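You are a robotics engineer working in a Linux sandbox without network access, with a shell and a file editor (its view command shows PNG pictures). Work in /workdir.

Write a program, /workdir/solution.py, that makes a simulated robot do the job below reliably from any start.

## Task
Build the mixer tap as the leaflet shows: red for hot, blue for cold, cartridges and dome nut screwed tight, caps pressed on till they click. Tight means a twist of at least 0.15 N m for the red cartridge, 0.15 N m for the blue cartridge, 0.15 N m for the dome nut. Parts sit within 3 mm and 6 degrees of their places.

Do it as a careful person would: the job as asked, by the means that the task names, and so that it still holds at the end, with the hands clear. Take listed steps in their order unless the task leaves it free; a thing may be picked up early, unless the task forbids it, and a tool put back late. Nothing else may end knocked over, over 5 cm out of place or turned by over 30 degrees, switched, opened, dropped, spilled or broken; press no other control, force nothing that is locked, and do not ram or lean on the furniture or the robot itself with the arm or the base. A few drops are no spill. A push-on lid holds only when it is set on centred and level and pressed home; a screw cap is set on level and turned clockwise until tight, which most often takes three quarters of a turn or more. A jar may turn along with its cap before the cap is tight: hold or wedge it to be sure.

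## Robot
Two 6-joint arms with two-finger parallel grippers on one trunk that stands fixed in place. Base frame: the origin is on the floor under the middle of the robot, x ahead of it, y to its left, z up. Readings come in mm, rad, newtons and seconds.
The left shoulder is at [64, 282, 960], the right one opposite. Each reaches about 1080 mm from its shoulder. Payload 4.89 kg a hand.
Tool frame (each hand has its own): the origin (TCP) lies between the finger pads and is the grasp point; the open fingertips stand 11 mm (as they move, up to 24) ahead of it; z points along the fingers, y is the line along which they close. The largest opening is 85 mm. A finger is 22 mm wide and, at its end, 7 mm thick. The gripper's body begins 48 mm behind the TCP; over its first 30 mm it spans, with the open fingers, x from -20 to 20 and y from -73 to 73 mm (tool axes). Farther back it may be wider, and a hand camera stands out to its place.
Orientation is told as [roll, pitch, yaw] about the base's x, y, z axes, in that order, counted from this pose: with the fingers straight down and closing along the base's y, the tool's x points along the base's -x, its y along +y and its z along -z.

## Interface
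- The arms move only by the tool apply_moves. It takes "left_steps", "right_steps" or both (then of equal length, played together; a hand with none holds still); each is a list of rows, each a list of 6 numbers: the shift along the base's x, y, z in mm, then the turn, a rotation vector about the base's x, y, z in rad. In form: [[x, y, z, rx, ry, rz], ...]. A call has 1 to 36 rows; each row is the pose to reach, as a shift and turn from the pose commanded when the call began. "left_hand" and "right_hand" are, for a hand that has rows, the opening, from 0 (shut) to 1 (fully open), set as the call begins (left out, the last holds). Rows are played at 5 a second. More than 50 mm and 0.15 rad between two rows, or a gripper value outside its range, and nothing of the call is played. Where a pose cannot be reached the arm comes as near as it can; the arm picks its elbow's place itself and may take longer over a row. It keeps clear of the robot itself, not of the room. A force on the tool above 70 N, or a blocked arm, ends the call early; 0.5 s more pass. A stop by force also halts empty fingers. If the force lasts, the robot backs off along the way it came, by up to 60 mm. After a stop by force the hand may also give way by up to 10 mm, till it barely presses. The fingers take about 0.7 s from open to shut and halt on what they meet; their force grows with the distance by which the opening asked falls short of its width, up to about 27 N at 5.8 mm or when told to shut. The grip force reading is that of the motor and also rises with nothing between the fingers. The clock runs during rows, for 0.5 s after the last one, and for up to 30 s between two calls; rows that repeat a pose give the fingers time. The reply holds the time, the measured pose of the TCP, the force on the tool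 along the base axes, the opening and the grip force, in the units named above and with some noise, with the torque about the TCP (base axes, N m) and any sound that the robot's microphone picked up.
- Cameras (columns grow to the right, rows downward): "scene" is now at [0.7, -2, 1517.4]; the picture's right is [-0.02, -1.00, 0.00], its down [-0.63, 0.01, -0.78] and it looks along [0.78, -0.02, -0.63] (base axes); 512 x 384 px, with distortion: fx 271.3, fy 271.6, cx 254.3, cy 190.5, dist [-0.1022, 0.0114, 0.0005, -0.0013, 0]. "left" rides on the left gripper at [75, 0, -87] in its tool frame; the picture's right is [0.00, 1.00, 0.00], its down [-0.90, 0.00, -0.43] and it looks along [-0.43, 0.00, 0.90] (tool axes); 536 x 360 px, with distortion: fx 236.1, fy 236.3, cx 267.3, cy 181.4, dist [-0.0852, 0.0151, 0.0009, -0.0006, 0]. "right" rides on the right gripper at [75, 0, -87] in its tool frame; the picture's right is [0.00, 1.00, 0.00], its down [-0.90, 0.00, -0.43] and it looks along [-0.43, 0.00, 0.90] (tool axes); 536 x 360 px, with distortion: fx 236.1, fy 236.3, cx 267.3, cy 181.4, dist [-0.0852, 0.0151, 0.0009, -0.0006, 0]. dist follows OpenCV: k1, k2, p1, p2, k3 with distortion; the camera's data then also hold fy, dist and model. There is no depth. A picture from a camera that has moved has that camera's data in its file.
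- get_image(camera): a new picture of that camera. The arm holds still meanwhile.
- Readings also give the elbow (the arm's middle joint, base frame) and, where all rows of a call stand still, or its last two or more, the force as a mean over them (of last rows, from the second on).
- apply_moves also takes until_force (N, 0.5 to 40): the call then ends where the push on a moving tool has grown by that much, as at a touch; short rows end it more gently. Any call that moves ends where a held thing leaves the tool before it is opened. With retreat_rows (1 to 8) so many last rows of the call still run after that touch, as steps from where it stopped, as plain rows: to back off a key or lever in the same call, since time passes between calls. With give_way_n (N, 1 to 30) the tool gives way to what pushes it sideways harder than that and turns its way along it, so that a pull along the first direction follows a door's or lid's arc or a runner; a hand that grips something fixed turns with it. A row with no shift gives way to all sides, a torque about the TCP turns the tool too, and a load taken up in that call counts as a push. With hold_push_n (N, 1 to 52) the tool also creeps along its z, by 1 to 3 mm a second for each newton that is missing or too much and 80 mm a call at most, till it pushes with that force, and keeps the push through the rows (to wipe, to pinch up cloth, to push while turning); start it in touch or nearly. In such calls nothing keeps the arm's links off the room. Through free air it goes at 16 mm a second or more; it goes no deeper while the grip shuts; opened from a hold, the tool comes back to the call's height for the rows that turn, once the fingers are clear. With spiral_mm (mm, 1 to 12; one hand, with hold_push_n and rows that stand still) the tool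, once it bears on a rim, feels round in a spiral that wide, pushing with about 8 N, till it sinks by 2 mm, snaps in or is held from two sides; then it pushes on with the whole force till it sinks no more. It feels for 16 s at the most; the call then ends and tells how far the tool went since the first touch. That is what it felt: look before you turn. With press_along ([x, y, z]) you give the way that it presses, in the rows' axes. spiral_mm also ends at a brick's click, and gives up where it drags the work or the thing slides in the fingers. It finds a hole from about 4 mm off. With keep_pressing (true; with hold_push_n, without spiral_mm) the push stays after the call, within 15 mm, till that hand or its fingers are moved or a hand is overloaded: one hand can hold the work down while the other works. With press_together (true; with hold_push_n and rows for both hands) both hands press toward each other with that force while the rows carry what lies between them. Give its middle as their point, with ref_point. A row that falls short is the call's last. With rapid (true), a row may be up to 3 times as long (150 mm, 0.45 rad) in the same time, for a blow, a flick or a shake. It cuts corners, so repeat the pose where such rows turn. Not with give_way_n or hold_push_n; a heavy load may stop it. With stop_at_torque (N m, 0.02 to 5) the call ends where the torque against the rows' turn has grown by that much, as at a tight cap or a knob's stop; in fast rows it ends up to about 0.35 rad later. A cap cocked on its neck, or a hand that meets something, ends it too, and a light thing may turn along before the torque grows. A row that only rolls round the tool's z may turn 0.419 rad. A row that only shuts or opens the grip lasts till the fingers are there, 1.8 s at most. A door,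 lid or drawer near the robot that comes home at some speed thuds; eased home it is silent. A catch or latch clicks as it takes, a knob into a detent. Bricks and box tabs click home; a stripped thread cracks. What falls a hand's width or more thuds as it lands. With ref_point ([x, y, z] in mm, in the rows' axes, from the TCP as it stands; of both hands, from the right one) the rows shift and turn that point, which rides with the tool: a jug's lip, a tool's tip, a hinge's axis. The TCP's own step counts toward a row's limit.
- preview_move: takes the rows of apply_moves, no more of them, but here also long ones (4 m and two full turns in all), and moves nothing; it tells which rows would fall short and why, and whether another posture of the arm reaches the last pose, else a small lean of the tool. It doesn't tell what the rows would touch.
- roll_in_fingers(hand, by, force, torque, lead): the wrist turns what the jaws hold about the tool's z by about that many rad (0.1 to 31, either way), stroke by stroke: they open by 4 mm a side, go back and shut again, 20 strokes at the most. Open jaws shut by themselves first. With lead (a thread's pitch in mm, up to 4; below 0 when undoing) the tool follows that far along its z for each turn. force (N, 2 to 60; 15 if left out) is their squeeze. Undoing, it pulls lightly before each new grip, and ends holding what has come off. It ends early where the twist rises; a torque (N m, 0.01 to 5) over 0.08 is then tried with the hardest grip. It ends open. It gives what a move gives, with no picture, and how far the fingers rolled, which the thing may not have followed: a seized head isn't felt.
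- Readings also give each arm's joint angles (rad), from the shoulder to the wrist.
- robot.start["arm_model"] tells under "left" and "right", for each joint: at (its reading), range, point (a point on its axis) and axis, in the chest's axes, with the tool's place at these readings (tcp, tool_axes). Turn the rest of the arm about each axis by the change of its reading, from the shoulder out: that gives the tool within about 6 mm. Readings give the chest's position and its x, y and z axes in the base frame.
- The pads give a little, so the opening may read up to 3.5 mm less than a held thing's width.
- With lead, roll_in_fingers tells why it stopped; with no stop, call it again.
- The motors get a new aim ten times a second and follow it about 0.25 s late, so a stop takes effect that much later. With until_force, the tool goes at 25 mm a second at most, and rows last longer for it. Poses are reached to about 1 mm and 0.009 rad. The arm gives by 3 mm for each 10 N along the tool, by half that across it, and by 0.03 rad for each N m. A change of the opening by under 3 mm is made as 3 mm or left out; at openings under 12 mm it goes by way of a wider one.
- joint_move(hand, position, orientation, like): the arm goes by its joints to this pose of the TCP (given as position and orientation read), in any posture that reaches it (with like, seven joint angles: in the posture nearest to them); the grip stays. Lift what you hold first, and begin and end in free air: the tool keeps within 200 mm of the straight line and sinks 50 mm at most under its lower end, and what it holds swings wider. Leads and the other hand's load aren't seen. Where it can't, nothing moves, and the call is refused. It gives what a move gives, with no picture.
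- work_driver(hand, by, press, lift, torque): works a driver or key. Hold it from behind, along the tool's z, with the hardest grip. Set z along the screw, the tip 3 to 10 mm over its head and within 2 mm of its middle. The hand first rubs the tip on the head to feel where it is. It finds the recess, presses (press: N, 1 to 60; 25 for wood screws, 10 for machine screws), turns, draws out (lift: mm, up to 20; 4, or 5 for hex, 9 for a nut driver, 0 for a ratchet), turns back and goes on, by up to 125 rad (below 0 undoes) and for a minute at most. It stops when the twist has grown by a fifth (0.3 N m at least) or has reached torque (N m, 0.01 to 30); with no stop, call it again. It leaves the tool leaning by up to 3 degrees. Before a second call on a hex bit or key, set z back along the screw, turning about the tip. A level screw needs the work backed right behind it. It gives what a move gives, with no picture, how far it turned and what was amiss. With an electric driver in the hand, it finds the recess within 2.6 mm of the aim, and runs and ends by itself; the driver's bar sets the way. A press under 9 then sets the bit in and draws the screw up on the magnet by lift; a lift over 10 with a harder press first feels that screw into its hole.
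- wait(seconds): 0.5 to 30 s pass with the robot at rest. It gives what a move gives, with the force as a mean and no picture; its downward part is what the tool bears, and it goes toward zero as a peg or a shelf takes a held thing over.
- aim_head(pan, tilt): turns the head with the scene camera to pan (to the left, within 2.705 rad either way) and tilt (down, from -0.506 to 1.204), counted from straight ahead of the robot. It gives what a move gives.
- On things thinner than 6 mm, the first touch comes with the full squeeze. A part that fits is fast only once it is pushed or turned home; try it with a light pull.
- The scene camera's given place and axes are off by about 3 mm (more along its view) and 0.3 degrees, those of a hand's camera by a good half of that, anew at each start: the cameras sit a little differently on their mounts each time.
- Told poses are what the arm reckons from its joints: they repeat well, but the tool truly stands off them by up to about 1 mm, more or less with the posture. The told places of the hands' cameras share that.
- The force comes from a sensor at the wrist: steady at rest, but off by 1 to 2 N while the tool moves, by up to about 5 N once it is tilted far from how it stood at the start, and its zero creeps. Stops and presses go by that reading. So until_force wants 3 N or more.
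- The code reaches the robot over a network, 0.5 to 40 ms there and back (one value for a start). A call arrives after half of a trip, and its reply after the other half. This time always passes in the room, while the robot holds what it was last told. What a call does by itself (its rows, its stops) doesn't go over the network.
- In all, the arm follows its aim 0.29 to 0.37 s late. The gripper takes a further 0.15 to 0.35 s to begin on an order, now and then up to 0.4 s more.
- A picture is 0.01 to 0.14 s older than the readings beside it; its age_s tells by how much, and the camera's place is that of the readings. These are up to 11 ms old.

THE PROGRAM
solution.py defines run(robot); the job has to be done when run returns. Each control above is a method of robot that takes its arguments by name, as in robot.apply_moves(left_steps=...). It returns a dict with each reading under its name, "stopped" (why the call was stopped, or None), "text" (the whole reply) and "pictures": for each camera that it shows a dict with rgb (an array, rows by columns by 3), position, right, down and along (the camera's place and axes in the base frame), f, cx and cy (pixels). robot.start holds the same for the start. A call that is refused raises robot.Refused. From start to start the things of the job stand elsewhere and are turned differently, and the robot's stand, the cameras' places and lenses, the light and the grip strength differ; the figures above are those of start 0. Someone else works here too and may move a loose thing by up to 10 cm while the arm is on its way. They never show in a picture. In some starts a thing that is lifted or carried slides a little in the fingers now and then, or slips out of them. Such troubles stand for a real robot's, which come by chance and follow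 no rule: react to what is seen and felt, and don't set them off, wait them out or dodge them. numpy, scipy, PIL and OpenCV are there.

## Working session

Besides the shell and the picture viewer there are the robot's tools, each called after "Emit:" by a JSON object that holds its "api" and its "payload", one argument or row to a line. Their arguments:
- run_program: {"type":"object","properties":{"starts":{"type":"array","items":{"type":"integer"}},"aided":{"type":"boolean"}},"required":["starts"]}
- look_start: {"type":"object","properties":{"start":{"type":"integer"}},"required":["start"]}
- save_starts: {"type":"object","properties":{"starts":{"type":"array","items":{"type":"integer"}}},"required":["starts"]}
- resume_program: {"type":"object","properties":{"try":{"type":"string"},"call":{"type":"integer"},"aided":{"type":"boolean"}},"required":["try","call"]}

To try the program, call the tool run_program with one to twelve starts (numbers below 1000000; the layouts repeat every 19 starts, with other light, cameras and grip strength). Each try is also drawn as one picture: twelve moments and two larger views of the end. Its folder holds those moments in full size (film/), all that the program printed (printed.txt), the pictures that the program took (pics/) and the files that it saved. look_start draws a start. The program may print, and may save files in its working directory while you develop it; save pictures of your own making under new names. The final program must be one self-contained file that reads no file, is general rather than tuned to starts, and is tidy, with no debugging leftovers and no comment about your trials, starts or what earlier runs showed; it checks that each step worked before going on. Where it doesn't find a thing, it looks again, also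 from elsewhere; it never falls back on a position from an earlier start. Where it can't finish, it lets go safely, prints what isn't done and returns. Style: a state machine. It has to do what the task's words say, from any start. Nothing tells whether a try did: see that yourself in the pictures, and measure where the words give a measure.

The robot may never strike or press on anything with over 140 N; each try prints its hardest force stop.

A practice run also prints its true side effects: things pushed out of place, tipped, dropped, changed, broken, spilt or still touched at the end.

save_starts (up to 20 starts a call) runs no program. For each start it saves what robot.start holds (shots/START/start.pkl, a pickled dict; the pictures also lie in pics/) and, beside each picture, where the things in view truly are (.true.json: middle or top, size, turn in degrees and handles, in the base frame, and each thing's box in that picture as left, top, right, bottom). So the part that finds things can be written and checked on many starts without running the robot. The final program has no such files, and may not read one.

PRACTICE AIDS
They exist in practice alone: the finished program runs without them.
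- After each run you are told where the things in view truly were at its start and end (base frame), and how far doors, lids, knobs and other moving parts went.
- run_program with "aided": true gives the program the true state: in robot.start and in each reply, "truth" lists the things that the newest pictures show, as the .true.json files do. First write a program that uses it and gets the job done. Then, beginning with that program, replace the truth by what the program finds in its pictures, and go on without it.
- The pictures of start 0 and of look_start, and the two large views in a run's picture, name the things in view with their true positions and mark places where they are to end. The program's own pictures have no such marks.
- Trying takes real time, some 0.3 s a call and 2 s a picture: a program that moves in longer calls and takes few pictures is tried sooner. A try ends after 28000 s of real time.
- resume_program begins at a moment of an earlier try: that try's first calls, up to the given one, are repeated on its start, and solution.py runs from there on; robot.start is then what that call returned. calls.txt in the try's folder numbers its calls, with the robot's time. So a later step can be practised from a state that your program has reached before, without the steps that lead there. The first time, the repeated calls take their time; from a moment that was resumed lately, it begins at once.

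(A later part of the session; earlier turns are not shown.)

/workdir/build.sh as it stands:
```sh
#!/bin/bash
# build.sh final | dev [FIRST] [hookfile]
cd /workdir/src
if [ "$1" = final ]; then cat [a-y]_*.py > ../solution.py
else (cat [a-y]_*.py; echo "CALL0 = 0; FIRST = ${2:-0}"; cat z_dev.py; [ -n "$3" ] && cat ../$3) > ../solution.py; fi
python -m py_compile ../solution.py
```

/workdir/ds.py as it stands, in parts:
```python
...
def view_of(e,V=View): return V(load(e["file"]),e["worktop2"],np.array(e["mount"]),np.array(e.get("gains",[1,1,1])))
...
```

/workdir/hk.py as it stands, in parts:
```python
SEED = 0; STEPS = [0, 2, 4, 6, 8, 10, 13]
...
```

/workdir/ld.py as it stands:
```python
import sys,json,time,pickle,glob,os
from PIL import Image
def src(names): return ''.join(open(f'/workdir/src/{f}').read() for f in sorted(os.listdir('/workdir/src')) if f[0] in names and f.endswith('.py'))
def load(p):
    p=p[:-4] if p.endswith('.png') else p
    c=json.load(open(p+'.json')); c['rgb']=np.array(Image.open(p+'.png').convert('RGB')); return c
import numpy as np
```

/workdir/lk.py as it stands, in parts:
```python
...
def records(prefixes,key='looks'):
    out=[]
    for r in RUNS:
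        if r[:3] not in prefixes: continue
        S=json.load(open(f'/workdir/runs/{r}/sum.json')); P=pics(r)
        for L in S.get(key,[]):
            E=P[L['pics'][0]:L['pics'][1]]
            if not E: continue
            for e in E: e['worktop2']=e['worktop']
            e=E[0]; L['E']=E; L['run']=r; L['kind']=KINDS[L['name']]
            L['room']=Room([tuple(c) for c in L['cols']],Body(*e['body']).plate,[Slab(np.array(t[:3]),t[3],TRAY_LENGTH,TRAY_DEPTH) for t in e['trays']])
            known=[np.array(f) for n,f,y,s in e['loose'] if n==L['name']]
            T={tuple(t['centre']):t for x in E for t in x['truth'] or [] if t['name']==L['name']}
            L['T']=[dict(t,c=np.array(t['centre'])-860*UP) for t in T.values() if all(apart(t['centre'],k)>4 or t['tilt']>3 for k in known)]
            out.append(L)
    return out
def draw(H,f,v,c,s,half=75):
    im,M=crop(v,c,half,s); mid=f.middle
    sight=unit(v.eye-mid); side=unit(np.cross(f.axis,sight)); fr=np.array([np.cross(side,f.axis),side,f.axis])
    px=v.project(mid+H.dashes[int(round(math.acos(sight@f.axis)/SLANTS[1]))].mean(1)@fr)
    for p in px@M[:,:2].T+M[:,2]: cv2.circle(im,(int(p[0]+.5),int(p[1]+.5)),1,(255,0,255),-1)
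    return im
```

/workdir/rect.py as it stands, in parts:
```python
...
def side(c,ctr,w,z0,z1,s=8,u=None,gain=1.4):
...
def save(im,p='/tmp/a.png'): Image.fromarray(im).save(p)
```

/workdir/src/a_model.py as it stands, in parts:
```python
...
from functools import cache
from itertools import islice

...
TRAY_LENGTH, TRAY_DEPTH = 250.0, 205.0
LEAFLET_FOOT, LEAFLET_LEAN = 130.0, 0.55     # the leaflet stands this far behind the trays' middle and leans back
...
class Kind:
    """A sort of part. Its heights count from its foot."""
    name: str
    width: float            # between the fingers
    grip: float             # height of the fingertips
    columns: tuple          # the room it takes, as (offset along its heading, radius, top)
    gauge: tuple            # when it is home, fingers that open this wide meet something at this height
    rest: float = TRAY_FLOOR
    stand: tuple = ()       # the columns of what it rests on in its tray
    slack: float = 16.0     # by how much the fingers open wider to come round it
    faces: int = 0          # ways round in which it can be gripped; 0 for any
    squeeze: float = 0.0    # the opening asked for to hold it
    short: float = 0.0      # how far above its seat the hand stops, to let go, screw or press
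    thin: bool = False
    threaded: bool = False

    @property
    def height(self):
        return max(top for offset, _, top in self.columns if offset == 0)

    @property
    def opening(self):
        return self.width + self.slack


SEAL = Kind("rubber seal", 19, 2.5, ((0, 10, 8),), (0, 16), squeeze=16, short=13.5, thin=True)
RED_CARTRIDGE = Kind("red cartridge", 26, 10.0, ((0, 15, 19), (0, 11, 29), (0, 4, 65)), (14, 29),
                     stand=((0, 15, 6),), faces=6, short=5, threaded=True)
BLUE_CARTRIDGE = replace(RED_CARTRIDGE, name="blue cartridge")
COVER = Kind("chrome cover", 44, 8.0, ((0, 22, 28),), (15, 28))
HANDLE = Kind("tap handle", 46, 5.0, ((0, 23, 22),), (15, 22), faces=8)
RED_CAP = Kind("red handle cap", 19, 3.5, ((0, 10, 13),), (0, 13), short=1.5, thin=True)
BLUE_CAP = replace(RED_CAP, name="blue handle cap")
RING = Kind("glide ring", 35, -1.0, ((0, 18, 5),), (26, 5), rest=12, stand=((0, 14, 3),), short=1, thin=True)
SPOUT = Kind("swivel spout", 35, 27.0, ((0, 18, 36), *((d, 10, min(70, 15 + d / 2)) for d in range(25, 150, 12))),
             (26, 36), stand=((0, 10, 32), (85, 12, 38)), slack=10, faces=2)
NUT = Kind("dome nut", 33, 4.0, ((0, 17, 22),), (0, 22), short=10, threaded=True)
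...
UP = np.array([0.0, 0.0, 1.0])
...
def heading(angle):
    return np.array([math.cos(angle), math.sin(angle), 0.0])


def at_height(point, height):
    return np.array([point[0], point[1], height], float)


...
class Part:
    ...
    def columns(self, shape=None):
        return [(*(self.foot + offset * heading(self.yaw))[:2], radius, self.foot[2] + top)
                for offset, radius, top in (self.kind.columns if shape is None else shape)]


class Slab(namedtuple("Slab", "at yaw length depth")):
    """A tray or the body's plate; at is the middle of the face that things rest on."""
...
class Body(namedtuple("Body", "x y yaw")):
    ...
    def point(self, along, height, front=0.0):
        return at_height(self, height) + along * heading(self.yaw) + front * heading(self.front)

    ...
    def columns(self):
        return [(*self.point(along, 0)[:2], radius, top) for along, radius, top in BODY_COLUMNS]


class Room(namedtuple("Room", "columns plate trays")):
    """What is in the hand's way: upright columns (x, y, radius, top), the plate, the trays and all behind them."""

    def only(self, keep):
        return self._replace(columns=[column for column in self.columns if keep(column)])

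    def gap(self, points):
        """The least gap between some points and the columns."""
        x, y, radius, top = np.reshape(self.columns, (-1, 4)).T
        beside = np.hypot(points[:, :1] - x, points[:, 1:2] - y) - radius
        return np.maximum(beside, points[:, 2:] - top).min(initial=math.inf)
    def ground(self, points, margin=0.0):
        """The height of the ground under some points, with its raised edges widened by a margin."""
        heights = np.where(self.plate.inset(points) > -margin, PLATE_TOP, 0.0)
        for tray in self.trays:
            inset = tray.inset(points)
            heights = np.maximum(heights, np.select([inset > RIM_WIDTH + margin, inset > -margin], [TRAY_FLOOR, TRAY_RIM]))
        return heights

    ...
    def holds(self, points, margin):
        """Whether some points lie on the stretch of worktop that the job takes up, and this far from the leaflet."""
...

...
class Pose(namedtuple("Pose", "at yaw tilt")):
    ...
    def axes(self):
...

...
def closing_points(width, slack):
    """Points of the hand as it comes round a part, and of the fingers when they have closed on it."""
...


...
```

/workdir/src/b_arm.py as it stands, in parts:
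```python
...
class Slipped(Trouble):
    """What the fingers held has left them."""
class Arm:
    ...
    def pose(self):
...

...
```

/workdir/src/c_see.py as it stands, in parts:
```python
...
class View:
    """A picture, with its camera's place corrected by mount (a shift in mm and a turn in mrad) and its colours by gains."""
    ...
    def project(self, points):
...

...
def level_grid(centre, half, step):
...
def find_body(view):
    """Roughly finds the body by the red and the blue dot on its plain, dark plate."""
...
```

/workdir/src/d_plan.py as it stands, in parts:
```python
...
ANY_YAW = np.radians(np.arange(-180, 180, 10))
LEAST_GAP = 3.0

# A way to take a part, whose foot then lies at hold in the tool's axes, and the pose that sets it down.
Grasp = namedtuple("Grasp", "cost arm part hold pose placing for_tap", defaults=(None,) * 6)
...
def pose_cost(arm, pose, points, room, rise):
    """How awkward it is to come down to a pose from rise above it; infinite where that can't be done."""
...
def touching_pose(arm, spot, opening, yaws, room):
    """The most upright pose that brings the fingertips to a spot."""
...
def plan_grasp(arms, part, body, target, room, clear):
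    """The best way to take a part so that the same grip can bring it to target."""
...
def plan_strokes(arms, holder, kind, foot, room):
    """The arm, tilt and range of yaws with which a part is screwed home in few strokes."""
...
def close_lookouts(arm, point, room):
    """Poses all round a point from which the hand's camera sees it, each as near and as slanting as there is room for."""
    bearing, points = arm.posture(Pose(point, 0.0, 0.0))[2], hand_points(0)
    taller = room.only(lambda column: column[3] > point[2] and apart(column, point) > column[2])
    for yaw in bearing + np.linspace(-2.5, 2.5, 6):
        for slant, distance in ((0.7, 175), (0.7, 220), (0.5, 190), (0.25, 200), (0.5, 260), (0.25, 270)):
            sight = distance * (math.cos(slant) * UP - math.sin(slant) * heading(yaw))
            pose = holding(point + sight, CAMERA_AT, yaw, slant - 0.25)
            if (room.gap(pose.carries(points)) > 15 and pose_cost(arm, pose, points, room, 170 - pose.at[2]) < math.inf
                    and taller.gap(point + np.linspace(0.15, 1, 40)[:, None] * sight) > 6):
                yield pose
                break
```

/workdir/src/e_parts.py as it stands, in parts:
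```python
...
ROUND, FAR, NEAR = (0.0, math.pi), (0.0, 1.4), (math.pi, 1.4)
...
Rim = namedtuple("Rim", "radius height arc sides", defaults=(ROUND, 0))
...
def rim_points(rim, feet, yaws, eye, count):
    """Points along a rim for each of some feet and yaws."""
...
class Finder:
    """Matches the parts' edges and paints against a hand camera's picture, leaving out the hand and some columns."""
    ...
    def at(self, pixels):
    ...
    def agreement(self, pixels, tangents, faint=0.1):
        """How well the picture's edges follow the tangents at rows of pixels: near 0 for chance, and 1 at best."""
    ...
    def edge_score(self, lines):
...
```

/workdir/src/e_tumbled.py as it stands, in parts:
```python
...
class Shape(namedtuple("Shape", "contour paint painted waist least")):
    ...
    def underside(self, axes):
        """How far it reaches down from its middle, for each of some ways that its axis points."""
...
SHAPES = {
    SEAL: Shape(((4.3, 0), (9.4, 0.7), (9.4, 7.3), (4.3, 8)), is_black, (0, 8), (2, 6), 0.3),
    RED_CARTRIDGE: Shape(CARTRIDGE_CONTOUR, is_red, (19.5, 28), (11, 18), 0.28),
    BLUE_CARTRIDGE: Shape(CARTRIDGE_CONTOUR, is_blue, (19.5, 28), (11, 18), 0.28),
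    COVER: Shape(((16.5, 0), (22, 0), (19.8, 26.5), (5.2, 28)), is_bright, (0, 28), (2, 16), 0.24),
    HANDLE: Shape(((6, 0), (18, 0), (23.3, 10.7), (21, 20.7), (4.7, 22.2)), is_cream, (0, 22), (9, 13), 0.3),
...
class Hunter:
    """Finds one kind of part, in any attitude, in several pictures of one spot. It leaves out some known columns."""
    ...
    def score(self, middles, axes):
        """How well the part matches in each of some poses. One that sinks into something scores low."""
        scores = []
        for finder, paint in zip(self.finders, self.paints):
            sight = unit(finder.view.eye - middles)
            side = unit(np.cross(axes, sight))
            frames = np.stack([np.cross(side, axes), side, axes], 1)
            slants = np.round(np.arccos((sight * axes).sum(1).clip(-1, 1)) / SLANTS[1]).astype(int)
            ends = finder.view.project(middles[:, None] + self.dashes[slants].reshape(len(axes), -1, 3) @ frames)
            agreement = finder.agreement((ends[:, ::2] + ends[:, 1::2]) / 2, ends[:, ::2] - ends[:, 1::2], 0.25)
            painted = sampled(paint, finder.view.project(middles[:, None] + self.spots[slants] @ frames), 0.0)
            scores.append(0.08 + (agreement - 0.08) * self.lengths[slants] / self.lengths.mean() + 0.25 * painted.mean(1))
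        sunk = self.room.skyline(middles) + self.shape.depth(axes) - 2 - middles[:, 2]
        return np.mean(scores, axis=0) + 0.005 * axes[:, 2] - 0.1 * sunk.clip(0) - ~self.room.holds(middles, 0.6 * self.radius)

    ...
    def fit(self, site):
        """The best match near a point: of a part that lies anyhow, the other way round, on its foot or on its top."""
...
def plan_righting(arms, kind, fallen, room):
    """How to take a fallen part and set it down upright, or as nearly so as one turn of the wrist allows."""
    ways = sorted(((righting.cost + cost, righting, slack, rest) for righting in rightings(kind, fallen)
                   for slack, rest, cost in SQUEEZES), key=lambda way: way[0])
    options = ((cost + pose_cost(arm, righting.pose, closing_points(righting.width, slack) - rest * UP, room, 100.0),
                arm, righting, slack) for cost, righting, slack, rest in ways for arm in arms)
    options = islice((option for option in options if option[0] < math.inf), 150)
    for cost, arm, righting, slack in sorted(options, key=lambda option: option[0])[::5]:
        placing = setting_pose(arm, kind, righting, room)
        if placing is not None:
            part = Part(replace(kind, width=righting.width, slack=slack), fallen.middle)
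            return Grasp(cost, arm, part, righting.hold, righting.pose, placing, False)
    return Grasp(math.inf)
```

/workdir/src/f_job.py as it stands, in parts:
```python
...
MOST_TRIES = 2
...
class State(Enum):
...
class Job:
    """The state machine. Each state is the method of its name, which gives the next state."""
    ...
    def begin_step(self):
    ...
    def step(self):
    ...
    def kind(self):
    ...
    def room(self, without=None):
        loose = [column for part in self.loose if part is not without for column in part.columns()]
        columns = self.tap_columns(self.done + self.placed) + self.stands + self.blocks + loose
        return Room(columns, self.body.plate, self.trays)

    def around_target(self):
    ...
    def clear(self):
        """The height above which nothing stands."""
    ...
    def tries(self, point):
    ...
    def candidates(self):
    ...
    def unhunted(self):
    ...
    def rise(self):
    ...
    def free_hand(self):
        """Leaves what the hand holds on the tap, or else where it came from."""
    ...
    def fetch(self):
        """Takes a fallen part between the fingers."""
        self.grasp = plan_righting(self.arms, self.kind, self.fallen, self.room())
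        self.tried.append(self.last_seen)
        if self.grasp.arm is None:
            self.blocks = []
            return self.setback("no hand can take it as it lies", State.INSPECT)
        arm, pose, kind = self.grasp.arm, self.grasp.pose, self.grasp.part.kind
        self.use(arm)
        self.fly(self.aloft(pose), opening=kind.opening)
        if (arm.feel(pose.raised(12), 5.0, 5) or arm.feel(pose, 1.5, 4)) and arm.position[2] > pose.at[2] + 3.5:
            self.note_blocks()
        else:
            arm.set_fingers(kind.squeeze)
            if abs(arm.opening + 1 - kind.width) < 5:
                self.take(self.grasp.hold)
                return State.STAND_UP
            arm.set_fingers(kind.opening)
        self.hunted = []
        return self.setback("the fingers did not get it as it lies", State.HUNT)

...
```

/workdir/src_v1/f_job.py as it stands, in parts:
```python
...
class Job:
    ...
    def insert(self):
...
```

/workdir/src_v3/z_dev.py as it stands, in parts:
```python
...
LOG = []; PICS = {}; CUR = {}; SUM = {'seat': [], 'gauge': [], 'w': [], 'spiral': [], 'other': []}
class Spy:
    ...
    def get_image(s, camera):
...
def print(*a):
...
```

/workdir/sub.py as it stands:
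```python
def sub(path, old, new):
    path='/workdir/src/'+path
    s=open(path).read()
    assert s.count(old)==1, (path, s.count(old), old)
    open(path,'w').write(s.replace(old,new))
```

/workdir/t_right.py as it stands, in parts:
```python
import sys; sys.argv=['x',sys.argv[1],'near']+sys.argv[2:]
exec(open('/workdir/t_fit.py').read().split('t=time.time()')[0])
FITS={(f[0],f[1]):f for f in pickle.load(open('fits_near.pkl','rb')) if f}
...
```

```bash
cd /workdir; cat plan19.py; grep -n "LEAFLET_FOOT\|\.back" src/*.py; grep -B6 "met something" runs/022_start32/log.txt | cut -c1-220
```

```text
from ld import *
exec(src('abcdf'))
import pickle
KINDS = {k.name: k for k in (SEAL, RED_CARTRIDGE, BLUE_CARTRIDGE, COVER, HANDLE, RED_CAP, BLUE_CAP, RING, SPOUT, NUT)}
def truth_parts(truth):
    out = []
    for t in truth or []:
        if t['name'] in KINDS:
            k = KINDS[t['name']]; y = math.radians(t.get('yaw', 0)); p = at_height(t['centre'], t['foot_top_z'][0] - 860)
            if k is SPOUT: y -= math.pi / 2; p -= 66 * heading(y); p[2] += 1
            if abs(p[2] - k.rest) < 2: p[2] = k.rest
            out.append(Part(k, p, y))
    return out
class R: pass
def setup(s):
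    r=R(); r.start=pickle.load(open(f'/workdir/shots/{s}/start.pkl','rb'))
    job=Job(r); job.body=find_body(View(r.start['pictures']['scene'],860))
    T=[]
    for f in glob.glob(f'/workdir/shots/{s}/pics/*.true.json'):
        t=json.load(open(f)); T+= t if isinstance(t,list) else t['things']
    job.note(truth_parts(T))
    return job
if __name__=='__main__':
  for s in range(19):
    job=setup(s); job.done=11
    sp=[p for p in job.loose if p.kind is SPOUT]
    if not sp: print(s,'no spout',len(job.loose)); continue
    job.loose=[p for p in job.loose if p.kind in (SPOUT,NUT,RING)]
    g=plan_grasp(job.arms,sp[0],job.body,job.target,job.columns(sp[0]),job.clear)
    print(s,np.round(job.body,1),sp[0].foot.round(),g.arm and g.arm.side,g.pose and (round(g.pose.yaw,2),round(math.degrees(g.pose.tilt))),round(g.cost,1))
src/a_model.py:23:LEAFLET_FOOT, LEAFLET_LEAN = 130.0, 0.55     # the leaflet stands this far behind the trays' middle and leans back
src/a_model.py:186:        return max(slab.at[0] for slab in self.trays or [self.plate]) + LEAFLET_FOOT
src/a_model.py:191:        return ((points[..., 0] < self.back - margin) & (points[..., 0] > self.back - LEAFLET_FOOT - TRAY_DEPTH / 2 - 20)
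src/a_model.py:195:        return (points[:, 2] > np.maximum(self.ground(points, 2.0), (points[:, 0] - self.back) / LEAFLET_LEAN)).all()
308 pic #62 tap handle [822.0, 147.0, 875.0] yaw 180.0 tilt 0 rel [-6.2  0.2 48. ]
309 t725.2 r 2r [0.2, -0.2, -2.5, 0.0, 0.0, 0.0]  > [821.2, 134.8, 919.0] [0.002, 0.384, -1.608] F[-0.3, -2.2, 1.2] T[0.23, -0.06, 0.05] w61.6  
   right yaw 4.68 tilt -22 foot [821.6 144.5   4. ] 0.52
== grip 7 tap handle
310 t727.2 r 8r [0.0, -0.1, -26.5, 0.0, 0.0, 0.0] {'until_force': 6} > [821.0, 134.7, 899.7] [0.004, 0.381, -1.609] F[-1.9, -1.3, 1.5] T[0.11, -0.18, -0.08] w61.6 stopped in row 7 (right hand): the force on the tool chan
311 t729.5 r 8r [-10.9, -4.6, 117.5, 0.0, 0.0, 0.0]  > [810.3, 129.4, 1017.8] [0.002, 0.384, -1.608] F[-0.5, -1.9, 0.9] T[0.2, -0.08, -0.02] w61.6  
# Step 8, tap handle: the fingers met something on the way down
```

```bash
cd /workdir; python - <<'E'
from sub import sub
sub('a_model.py','LEAFLET_FOOT, LEAFLET_LEAN = 130.0, 0.55     # the leaflet stands this far behind the trays\' middle and leans back',
 'LEAFLET_FOOT, LEAFLET_DOUBT = 116.0, 10.0    # the leaflet stands so far behind the trays\' middle, or this much more\nLEAFLET_LEAN = 0.55')
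sub('a_model.py','return max(slab.at[0] for slab in self.trays or [self.plate]) + LEAFLET_FOOT','return np.mean([slab.at[0] for slab in self.trays or [self.plate]]) + LEAFLET_FOOT')
sub('a_model.py','(points[..., 0] < self.back - margin) & (points[..., 0] > self.back - LEAFLET_FOOT - TRAY_DEPTH / 2 - 20)','(points[..., 0] < self.back + LEAFLET_DOUBT - margin) & (points[..., 0] > self.back - LEAFLET_FOOT - TRAY_DEPTH / 2 - 25)')
E
cat > plan19.py <<'E'
from ld import *
exec(src('abcdef'))
import pickle,sys
from multiprocessing import Pool
KINDS = {k.name: k for k in (SEAL, RED_CARTRIDGE, BLUE_CARTRIDGE, COVER, HANDLE, RED_CAP, BLUE_CAP, RING, SPOUT, NUT)}
if len(sys.argv)>1: LEAFLET_FOOT=float(sys.argv[1])
def truth_parts(truth):
    out = []
    for t in truth or []:
        if t['name'] in KINDS:
            k = KINDS[t['name']]; y = math.radians(t.get('yaw', 0)); p = at_height(t['centre'], t['foot_top_z'][0] - 860)
            if k is SPOUT: y -= math.pi / 2; p -= 66 * heading(y); p[2] += 1
            if abs(p[2] - k.rest) < 2: p[2] = k.rest
            out.append(Part(k, p, y))
    return out
class R: pass
def setup(s):
    r=R(); r.start=pickle.load(open(f'/workdir/shots/{s}/start.pkl','rb'))
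    job=Job(r); job.body=find_body(View(r.start['pictures']['scene'],860))
    t=json.load(open(glob.glob(f'/workdir/shots/{s}/pics/*scene*.true.json')[0])); T= t if isinstance(t,list) else t['things']
    job.loose=truth_parts(T)
    g=np.mean([p.foot for p in job.loose if p.kind in (RED_CARTRIDGE,BLUE_CARTRIDGE)],0); t=min((p.foot for p in job.loose if p.kind is RING),key=lambda f:f[1])+[5,-11,0]
    job.trays=[Slab(at_height(c,4),math.pi/2,TRAY_LENGTH,TRAY_DEPTH) for c in (g,t)]
    job.stands=[c for p in job.loose for c in p.columns(p.kind.stand)]
    return job
def one(s):
    job=setup(s); out=[]
    for i in range(14):
        job.done=i
        g=min((plan_grasp(job.arms,p,job.body,job.target,job.room(p),job.clear) for p in job.candidates()),key=lambda g:g.cost)
        o=f"{g.arm.side[0]}{math.degrees(g.pose.tilt):.0f}" if g.arm else 'NONE'
        job.loose.remove(g.part); job.placed=True
        if job.kind.threaded:
            st=plan_strokes(job.arms,g.arm,job.kind,job.target,job.around_target()); o+=f"[{st.arm and st.arm.side[0]}{math.degrees(st.tilt):.0f},{st.first-st.last:.1f}]"; arm=st.arm
        else: arm=g.arm
        try: touching_pose(arm,job.body.point(job.step.place,job.step.seat+job.kind.gauge[1]),job.kind.gauge[0],ANY_YAW,job.around_target())
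        except Exception: o+='!TOUCH'
        job.placed=False; out.append(o)
    return f"{s:2} "+' '.join(out)
if __name__=='__main__':
    with Pool(2) as P: print('\n'.join(P.map(one,range(19))))
E
export OMP_NUM_THREADS=1; python plan19.py > /tmp/new; python plan19.py 134 > /tmp/old; cat /tmp/new; diff /tmp/old /tmp/new | grep '^<'
```

```text
 0 r0 r10 l0[l0,5.8] r10[r5,2.3] r0 l14 l0 r14 r0 r10 r0 r0 r0 r0[r0,5.8]
 1 l0 r0 l0[l0,5.8] l5[r0,5.8] l0 l5 l0 l5 r5 r0 r0 r0 r0 r0[r0,5.8]
 2 l0 r0 l5[l0,5.8] r0[r0,5.8] l0 r0 l0 l0 r0 r0 r0 r0 r0 r0[r0,5.8]
 3 l0 r0 l0[l0,5.8] l0[l0,5.8] l0 l0 l0 l0 l10 l0 l0 r14 r5 r5[l0,5.8]
 4 r0 r0 l0[l0,5.8] r0[r0,5.8] l0 r5 l0 r0 r0 r0 r0 r0 r0 r0[r0,5.8]
 5 r0 r0 l0[l0,5.8] r5[r0,5.8] r0 l10 l0 r5 r0 r0 r0 r0 r0 r0[r0,5.8]
 6 l0 r0 l0[l0,5.8] l5[r0,5.8] l0 l5 l0 l5 r5 r0 r0 r0 r0 r0[r0,5.8]
 7 r0 r0 r0[r0,5.8] r0[r0,5.8] l0 r0 l0 r0 r0 r0 r0 r0 r5 r0[r0,5.8]
 8 r0 l0 l0[l0,5.8] l0[l0,5.8] r0 l0 l0 l0 r0 r0 r0 r0 r0 r0[r0,5.8]
 9 r0 r0 l0[l0,5.8] l0[l0,5.8] r0 l0 l0 l0 r0 r0 r0 r0 r0 r0[r0,5.8]
10 r0 r0 l0[l0,5.8] l5[l0,5.8] r0 l5 l0 l5 r0 r0 r0 r0 r0 r0[r0,5.8]
11 l0 r0 l0[l0,5.8] l0[l0,5.8] l0 l0 l0 l0 r0 r0 r0 r0 r0 r0[r0,5.8]
12 r0 r0 l0[l0,5.8] r5[r0,5.8] r0 l10 l0 r5 r0 r0 r0 r0 r0 r0[r0,5.8]
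13 l5 r0 l5[l0,5.8] r14[r0,5.8] l5 l18 l5 r14 r10 r0 r5 r10 r5 r5[r5,2.6]
14 l0 r0 l0[l0,5.8] l10[r0,5.8] l0 r10 l0 l10 r18 r0 r10 r18 r10 r10[l0,5.8]
15 r0 r0 l10[r0,5.8] l0[l0,5.8] r0 l0 l10 l0 r0 r0 r0 r0 r0 r0[r0,5.8]
16 r5 r0 l0[l0,5.8] r10[r0,5.8] l0 r0 l0 l14 r5 r0 r0 r0 r0 r0[r0,5.8]
17 r0 r0 l5[l0,5.8] r0[r0,5.8] r0 r5 l0 r0 r0 r0 r0 r0 r0 r0[r0,5.8]
18 l5 r0 l0[l0,5.8] l14[r0,5.8] l0 l14 l0 l14 r14 r0 r5 r10 r5 r5[r5,2.4]
```

```bash
cd /workdir; export OMP_NUM_THREADS=1; cat > /tmp/a.py <<'E'
import sys; sys.path.insert(0,'/workdir')
from lk import *
R=[L for L in records(['023']) if L['kind'] is NUT and L['T'] and L['T'][0]['tilt']==0 and math.dist(L['T'][0]['c'],L['lead'])<8]
print(len(R))
rs,zs=np.arange(3,19,0.5),np.arange(-1,25,1.0)
M=np.zeros((3,len(zs),len(rs))); n=0
for L in R:
    F=[Finder(view_of(e),0) for e in L['E']]
    foot=at_height(L['T'][0]['c'],4)
    g=level_grid(foot,2.5,0.25).reshape(-1,3); foot=g[np.argmax(sum(f.edge_score([rim_points(Rim(16.3,0,NEAR),g,0,f.view.eye,48)])+f.score(NUT,g) for f in F))]
    for f in F:
        n+=1
        for k,arc in enumerate(((math.pi,1.0),(0,1.0),ROUND)):
            for i,z in enumerate(zs):
                for j,r in enumerate(rs):
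                    px=f.view.project(rim_points(Rim(r,z,arc),foot[None],0,f.view.eye,64)); M[k,i,j]+=f.agreement(px,np.gradient(px,axis=-2),0.25)[0]
M/=n
im=np.hstack([np.pad(m[::-1],((0,0),(0,1))) for m in M]); im=cv2.resize(np.uint8((im/0.6).clip(0,1)*255),None,fx=12,fy=24,interpolation=cv2.INTER_NEAREST)
Image.fromarray(cv2.applyColorMap(im,cv2.COLORMAP_VIRIDIS)[...,::-1]).save('/workdir/pics/t.png')
for z,row in zip(zs,M[2]): print(z,rs[row.argmax()],row.max().round(2),end=' | ')
E
python /tmp/a.py
```

```text
3
-1.0 16.0 0.07 | 0.0 16.5 0.07 | 1.0 16.5 0.07 | 2.0 8.0 0.08 | 3.0 8.0 0.08 | 4.0 7.0 0.08 | 5.0 6.0 0.07 | 6.0 5.5 0.07 | 7.0 13.0 0.07 | 8.0 13.5 0.09 | 9.0 18.5 0.1 | 10.0 18.0 0.11 | 11.0 17.0 0.12 | 12.0 16.5 0.14 | 13.0 17.0 0.16 | 14.0 15.0 0.18 | 15.0 14.5 0.19 | 16.0 14.5 0.19 | 17.0 13.5 0.18 | 18.0 12.5 0.17 | 19.0 12.0 0.17 | 20.0 10.5 0.18 | 21.0 10.0 0.18 | 22.0 9.0 0.16 | 23.0 8.0 0.17 | 24.0 9.0 0.13 | 
```

View /workdir/pics/t.png

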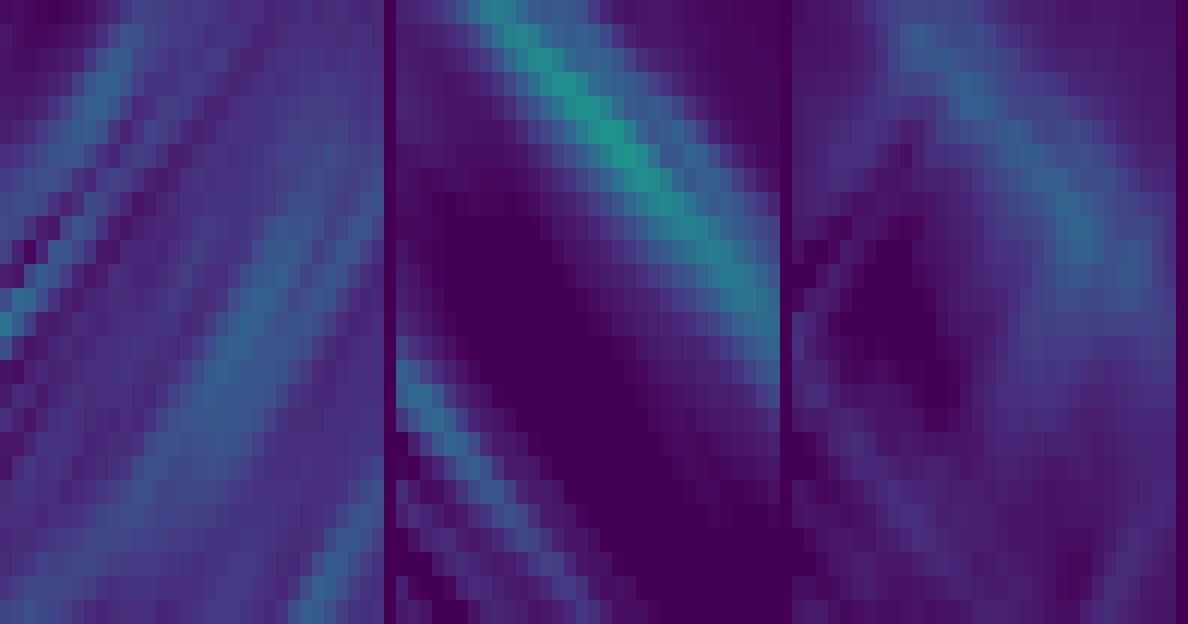

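```bash
cd /workdir; for f in runs/*/log.txt; do awk -v f=$(basename $(dirname $f)) '/^== /{s=$0} /left the tool/{print f, s, "|", substr($0,1,150)}' $f; done | grep -v "^017\|^021\|^023" | cut -c1-230
```

```text
013_start1 == insert 0 rubber seal | 46 t84.1 l 5r [-0.01, -0.02, -68.03, -0.0, -0.0, 0.0]  > [799.3, 54.2, 950.3] [-0.003, -0.004, -0.345] F[0.4, 0.7, -0.7] T[-0.1, 0.05, 0.01] w0.0 stop
013_start14 == carry 11 swivel spout | 336 t631.5 r 4r [99.08, 0.75, -0.34, -0.0, 0.0, 0.4]  > [807.3, -125.9, 1021.2] [0.002, -0.174, 0.363] F[0.3, 1.4, 0.3] T[-0.19, 0.05, -0.03] w20.4 st
013_start4 == pick 0 rubber seal | 42 t79.8 r 1r [0.0, 0.0, 0.0, 0.0, 0.0, 0.0] {'right_hand': 0.0} > [669.7, -308.2, 895.3] [-0.005, 0.004, 0.007] F[-0.2, -0.7, 2.6] T[-0.03, 0.11, 0.0
015_start1 == carry 3 blue cartridge | 165 t372.4 l 7r [0.1, -0.2, 106.3, -0.0, -0.0, -0.0]  > [693.2, 241.0, 1015.2] [0.0, -0.089, -0.489] F[0.1, 0.0, -0.8] T[-0.02, 0.0, -0.03] w0.0 stopp
016_start20 == grip 0 rubber seal | 46 t100.7 l 1r [0.0, 0.0, 0.0, 0.0, 0.0, 0.0] {'left_hand': 0.19} > [674.8, -195.0, 890.7] [0.0, 0.001, -0.7] F[-0.8, 0.6, 0.2] T[-0.08, -0.11, 0.02] 
016_start22 == carry 11 swivel spout | 379 t853.0 r 19r [-74.0, 173.7, -0.1, 0.0, -0.0, 1.6]  > [706.2, -99.2, 1036.0] [-0.003, -0.249, 1.115] F[-0.7, 0.0, -1.2] T[0.04, -0.1, 0.0] w0.0 sto
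016_start23 == carry 11 swivel spout | 383 t909.9 r 5r [0.0, 0.0, 60.5, 0.0, 0.0, 0.0]  > [786.1, -112.5, 1033.1] [-0.002, -0.012, 1.541] F[-0.4, -0.4, -0.4] T[0.04, -0.07, -0.02] w0.0 stop
016_start26 == carry 4 chrome cover | 193 t479.5 l 7r [-46.0, -259.7, -0.1, 0.0, 0.0, -0.3]  > [615.2, -164.9, 1015.6] [0.006, 0.002, -0.583] F[-0.7, 0.1, 0.2] T[0.0, -0.12, 0.0] w13.2 sto
016_start28 == grip 1 rubber seal | 71 t142.9 r 1r [0.0, 0.0, 0.0, 0.0, 0.0, 0.0] {'right_hand': 0.19} > [623.6, -203.5, 890.8] [0.002, 0.002, 0.175] F[0.2, -0.7, 0.3] T[0.11, 0.02, 0.0]
018_start24 == approach 11 swivel spout | 79 t154.7 r 7r [59.9, -100.0, 0.1, 0.0, -0.0, -0.8]  > [768.4, -389.8, 1014.7] [-0.002, 0.002, 1.871] F[-0.9, 0.6, 0.0] T[-0.09, -0.14, 0.0] w24.6 sto
022_start20 == grip 0 rubber seal | 48 t104.7 l 1r [0.0, 0.0, 0.0, 0.0, 0.0, 0.0] {'left_hand': 0.19} > [675.0, -194.2, 890.5] [-0.003, -0.005, -0.703] F[-0.8, 0.6, 0.9] T[-0.09, -0.11, 
022_start20 == grip 0 rubber seal | 49 t106.7 l 4r [0.0, 0.0, 0.0, 0.0, 0.0, 0.0] {'left_hand': 0.19} > [675.0, -194.2, 890.5] [-0.003, -0.005, -0.703] F[-1.0, 0.6, 0.8] T[-0.07, -0.11, 
022_start21 == seat 4 chrome cover | 223 t583.5 r 4r [0.0, 0.0, 0.0, 0.0, 0.0, 0.0] {'hold_push_n': 10, 'spiral_mm': 4} > [757.9, -103.4, 962.4] [-0.002, 0.009, 0.126] F[0.8, -3.1, 0.3] T
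022_start21 == carry 13 dome nut | 468 t1101.4 r 8r [0.1, 0.2, 126.0, -0.0, -0.0, 0.0]  > [672.1, -381.1, 1029.0] [-0.003, -0.003, -0.173] F[-0.2, -0.5, -0.6] T[0.09, -0.02, -0.01] w0.0
```

```bash
cd /workdir; python - <<'E'
from sub import sub
sub('f_job.py','if abs(arm.opening + 1 - kind.width) < 5:','if -5 < arm.opening - kind.width < 6:')
sub('d_plan.py','''    for yaw in bearing + np.linspace(-2.5, 2.5, 6):
        for slant, distance in ((0.7, 175), (0.7, 220), (0.5, 190), (0.25, 200), (0.5, 260), (0.25, 270)):
            sight''','''    for side in bearing + np.linspace(-2.5, 2.5, 6):
        for (slant, distance), yaw in product(LOOKOUTS, (side, side - 0.3, side + 0.3)):
            sight''')
sub('d_plan.py','LEAST_GAP = 3.0\n','LEAST_GAP = 3.0\nLOOKOUTS = ((0.7, 175), (0.7, 220), (0.5, 190), (0.25, 200), (0.5, 260), (0.25, 270), (0.0, 250))    # slant and distance\n')
sub('a_model.py','from itertools import islice','from itertools import islice, product')
sub('e_tumbled.py','''        """How well the part matches in each of some poses. One that sinks into something scores low."""''','''        """How well the part matches in each of some poses, less a penalty for sinking in or for not reaching the ground."""''')
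sub('e_tumbled.py','''        return np.mean(scores, axis=0) + 0.005 * axes[:, 2] - 0.1 * sunk.clip(0) - ~self.room.holds(middles, 0.6 * self.radius)''',
'''        hovering = middles[:, 2] - self.shape.underside(axes) - self.room.ground(middles, self.radius) - 2
        penalty = 0.1 * sunk.clip(0) + 0.01 * hovering.clip(0, 6) + ~self.room.holds(middles, 0.6 * self.radius)
        return np.sum(scores, axis=0) / max(len(scores), 3) + 0.005 * axes[:, 2] - penalty''')
sub('e_tumbled.py','''    options = ((cost + pose_cost(arm, righting.pose, closing_points(righting.width, slack) - rest * UP, room, 100.0),
                arm, righting, slack) for cost, righting, slack, rest in ways for arm in arms)''','''    options = ((cost + pose_cost(arm, righting.pose, closing_points(righting.width, slack) - rest * UP,
                                 room._replace(back=room.back + LEAFLET_DOUBT * bool(rest)), 100.0), arm, righting, slack)
               for cost, righting, slack, rest in ways for arm in arms)''')
sub('a_model.py','''class Room(namedtuple("Room", "columns plate trays")):
    """What is in the hand's way: upright columns (x, y, radius, top), the plate, the trays and all behind them."""
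''','''class Room(namedtuple("Room", "columns plate trays back")):
    """What is in the hand's way: upright columns (x, y, radius, top), the plate, the trays and the leaflet at back."""
''')
sub('a_model.py','''    @property
    def back(self):
        return np.mean([slab.at[0] for slab in self.trays or [self.plate]]) + LEAFLET_FOOT

''','')
sub('f_job.py','return Room(columns, self.body.plate, self.trays)','''back = np.mean([slab.at[0] for slab in self.trays or [self.body.plate]]) + LEAFLET_FOOT
        return Room(columns, self.body.plate, self.trays, back)''')
s=open('lk.py').read()
s=s.replace("for t in e['trays']])","for t in e['trays']],np.mean([t[0] for t in e['trays']])+LEAFLET_FOOT)")
open('lk.py','w').write(s)
s=open('t_fit.py').read()
s=s.replace("for t in e['trays']])","for t in e['trays']],np.mean([t[0] for t in e['trays']])+LEAFLET_FOOT)")
open('t_fit.py','w').write(s)
E
cat > t_look.py <<'E'
from lk import *
R=[L for L in records(sys.argv[1].split(',')) if any(a in L['name'] for a in sys.argv[2].split(','))]
if len(sys.argv)>3: exec(sys.argv[3])
def one(i):
    L=R[i]; k=L['kind']; V=[view_of(e) for e in L['E']]; H=Hunter(k,V,L['room']); f=H.fit(np.array(L['lead']))
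    c=f.middle+f.axis*(k.height/2-H.shape.middle); t=min(L['T'],key=lambda t:math.dist(t['c'],c),default=None)
    tilt=math.degrees(math.acos(f.axis[2])); err=math.dist(t['c'],c) if t else 999; tt=t['tilt'] if t else 0
    if k in(SEAL,RING): tilt,tt=min(tilt,180-tilt),min(tt,180-tt)
    ims=[draw(H,f,v,c,2.0) for v in V[:5:2]]; im=np.hstack(ims+[ims[0]*0]*(3-len(ims))); cv2.putText(im,f"{L['run'][1:3]}/{L['run'][-2:]} {k.name[:8]} s{f.score:.2f} t{tt}>{tilt:.0f} e{err:.0f}",(2,12),0,.45,(255,255,0),1)
    return k.name,f.score,err,tilt,tt,len(V),L['run'],c,im
with Pool(2) as P: O=P.map(one,range(len(R)))
show=[]
for n in sorted({o[0] for o in O}):
    A=[o for o in O if o[0]==n]; true=sorted([o for o in A if o[2]<10],key=lambda o:o[1]); false=sorted([o for o in A if o[2]>=10],key=lambda o:-o[1])
    print(n,'least',SHAPES[KINDS[n]].least,'\n  true',len(true),' '.join(f"{o[1]:.2f}(t{o[4]}"+(f">{o[3]:.0f}" if abs(o[3]-o[4])>8 else '')+(f" e{o[2]:.0f}" if o[2]>3.5 else '')+')' for o in true if o in true[:8] or abs(o[3]-o[4])>12 or o[2]>3.5),'\n  false',len(false),' '.join(f"{o[1]:.2f}(n{o[5]} z{o[7][2]:.0f})" for o in false[:8]))
    show+=[o[-1] for o in false[:3] if o[1]>0.8*SHAPES[KINDS[n]].least]+[o[-1] for o in true if abs(o[3]-o[4])>15 or o[2]>4 or o[1]<SHAPES[KINDS[n]].least]
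show=show[:24]
while len(show)%3 or not show: show.append(O[0][-1]*0)
Image.fromarray(np.vstack([np.hstack(show[i:i+3]) for i in range(0,len(show),3)])).save('pics/t.png')
E
sed -i 's/for o in true if o in true\[:8\]/for j,o in enumerate(true) if j<8/' t_look.py
export OMP_NUM_THREADS=1 OPENBLAS_NUM_THREADS=1; time python t_look.py 023 nut
```

```text
dome nut least 0.24 
  true 6 0.28(t0) 0.29(t0>10) 0.29(t0>9) 0.32(t17) 0.32(t17) 0.33(t17) 
  false 46 0.28(n6 z14) 0.28(n6 z14) 0.27(n6 z14) 0.27(n6 z14) 0.27(n6 z14) 0.26(n6 z20) 0.26(n6 z14) 0.26(n6 z14)
real	1m20.082s
user	2m23.063s
sys	0m2.552s
```

```bash
cd /workdir; cat > hook_real.py <<'E'
def hook(job):
    """the real job, in which parts are let slip at a random moment of their carrying"""
    import random
    rnd = random.Random(SEED + int(abs(job.robot.start['left_position'][0] * 1000 + job.robot.start['right_position'][1] * 77)))
    OUT = SUM['drops'] = []
    PLAN = {s: [rnd.uniform(0, 1) for _ in range(n)] for s, n in (DROPS(rnd) if callable(DROPS) else DROPS).items()}
    play0, take0, hunt0, inspect0, advance0 = Arm.play, Job.take, Job.hunt, Job.inspect, Job.advance
    FUSE = {}
    def take(self, hold):
        take0(self, hold); FUSE.clear()
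        if self.grasp.for_tap and PLAN.get(self.done):
            u = PLAN[self.done].pop()
            # lift, rise, travel, descent
            for share, (state, nth) in ((0.08, ('grip', 0)), (0.25, ('carry', 0)), (0.37, ('carry', 1)), (0.3, ('lower', 0))):
                if u < share: FUSE.update(state=state, nth=nth, f=u / share); break
                u -= share
    def play(self, rows, opening=None, **options):
        if FUSE and job.hold is not None and CUR['state'] == FUSE['state'] and len(rows) > 2:
            FUSE['nth'] -= 1
            if FUSE['nth'] < 0:
                k = min(int(FUSE['f'] * len(rows)), len(rows) - 2); what = dict(FUSE); FUSE.clear()
                rest = rows[k:k + 2]
                if k:
                    play0(self, rows[:k], opening, **options); base = rows[k - 1]
                    rest = [np.r_[r[:3] - base[:3], (Rotation.from_rotvec(r[3:]) * Rotation.from_rotvec(base[3:]).inv()).as_rotvec()] for r in rest]
                OUT.append(dict(step=job.done, name=job.kind.name, at=job.foot.round().tolist())); print(f"   DROP {job.kind.name} in {what['state']} at {(job.foot - job.target).round()} z{job.foot[2]:.0f}")
                slow = [rest[0] * 0.5, rest[0]] if what['state'] == 'carry' else [rest[0] * 0.1] * 2
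                with suppress(Slipped): play0(self, slow, job.kind.width + 7)
                raise Slipped("it was let slip")
        return play0(self, rows, opening, **options)
    def skip(self):
        print('   FAILED', self.kind.name)
        self.free_hand(); self.rise(); self.placed = False
        if self.done == 13: return advance0(self)
        self.done += 1; self.begin_step()
        return State.CHOOSE
    def advance(self):
        if self.setbacks:
            self.robot.get_image(camera=self.arm.side)
            T = [t for t in self.robot.truth or [] if t['name'] == self.kind.name]; seat = self.body.point(self.step.place, self.step.seat + self.kind.height / 2 + 860)
            t = min(T, key=lambda t: math.dist(t['centre'], seat), default=None)
            print('   DONE', self.kind.name, self.setbacks, t and ((t['centre'] - seat).round().tolist(), t['tilt']))
        return advance0(self)
    def inspect(self):
        leads = list(self.leads); n0 = len(PICS); room = self.room()
        r = inspect0(self)
        if len(PICS) > n0:
            lead = next(l for l in leads if self.tries(l) < 2 * MOST_TRIES and all(math.dist(l, old) > 8 or old is l for old in self.mistaken))
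            f = self.fallen; c = f.middle + f.axis * (self.kind.height / 2 - SHAPES[self.kind].middle)
            T = [t for i in range(n0, len(PICS)) for t in PICS[i]['truth'] or [] if t['name'] == self.kind.name]
            t = min(T, key=lambda t: math.dist(np.array(t['centre']) - 860 * UP, c), default=None)
            msg = f"   look {self.kind.name} {c.round()} s{f.score:.2f} lean {math.degrees(math.acos(f.axis[2])):.0f} n{len(PICS) - n0}" + (f" | err {math.dist(np.array(t['centre']) - 860 * UP, c):.1f} tilt {t['tilt']}" if t else '')
            LOG.append(msg)
            SUM.setdefault('looks', []).append(dict(step=self.done, name=self.kind.name, lead=list(lead), pics=[n0, len(PICS)], cols=np.array(room.columns).tolist(), msg=msg))
        return r
    def hunt(self):
        if len(self.hunted) >= HUNTS: self.hunted += self.unhunted()
        n0 = len(PICS); spot = next(iter(self.unhunted()), None)
        r = hunt0(self)
        if len(PICS) > n0:
            SUM.setdefault('hunts', []).append(dict(step=self.done, name=self.kind.name, spot=list(spot), pics=[n0, len(PICS)], cols=np.array(self.room().columns).tolist()))
            LOG.append(f"   leads {np.round(self.leads).tolist()}")
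        return r
    Arm.play, Job.take, Job.give_up, Job.hunt, Job.inspect, Job.advance = play, take, skip, hunt, inspect, advance
    global print
    print = lambda *a: LOG.append('# ' + ' '.join(map(str, a)))
E
(echo "SEED = 0; HUNTS = 3; DROPS = lambda rnd: {**{s + rnd.randrange(2): 1 for s in (0, 2, 4, 6, 8)}, rnd.choice((10, 12)): 1, 13: 2}"; cat hook_real.py) > hk.py; ./build.sh dev 0 hk.py && echo ok
```

```text
ok
```

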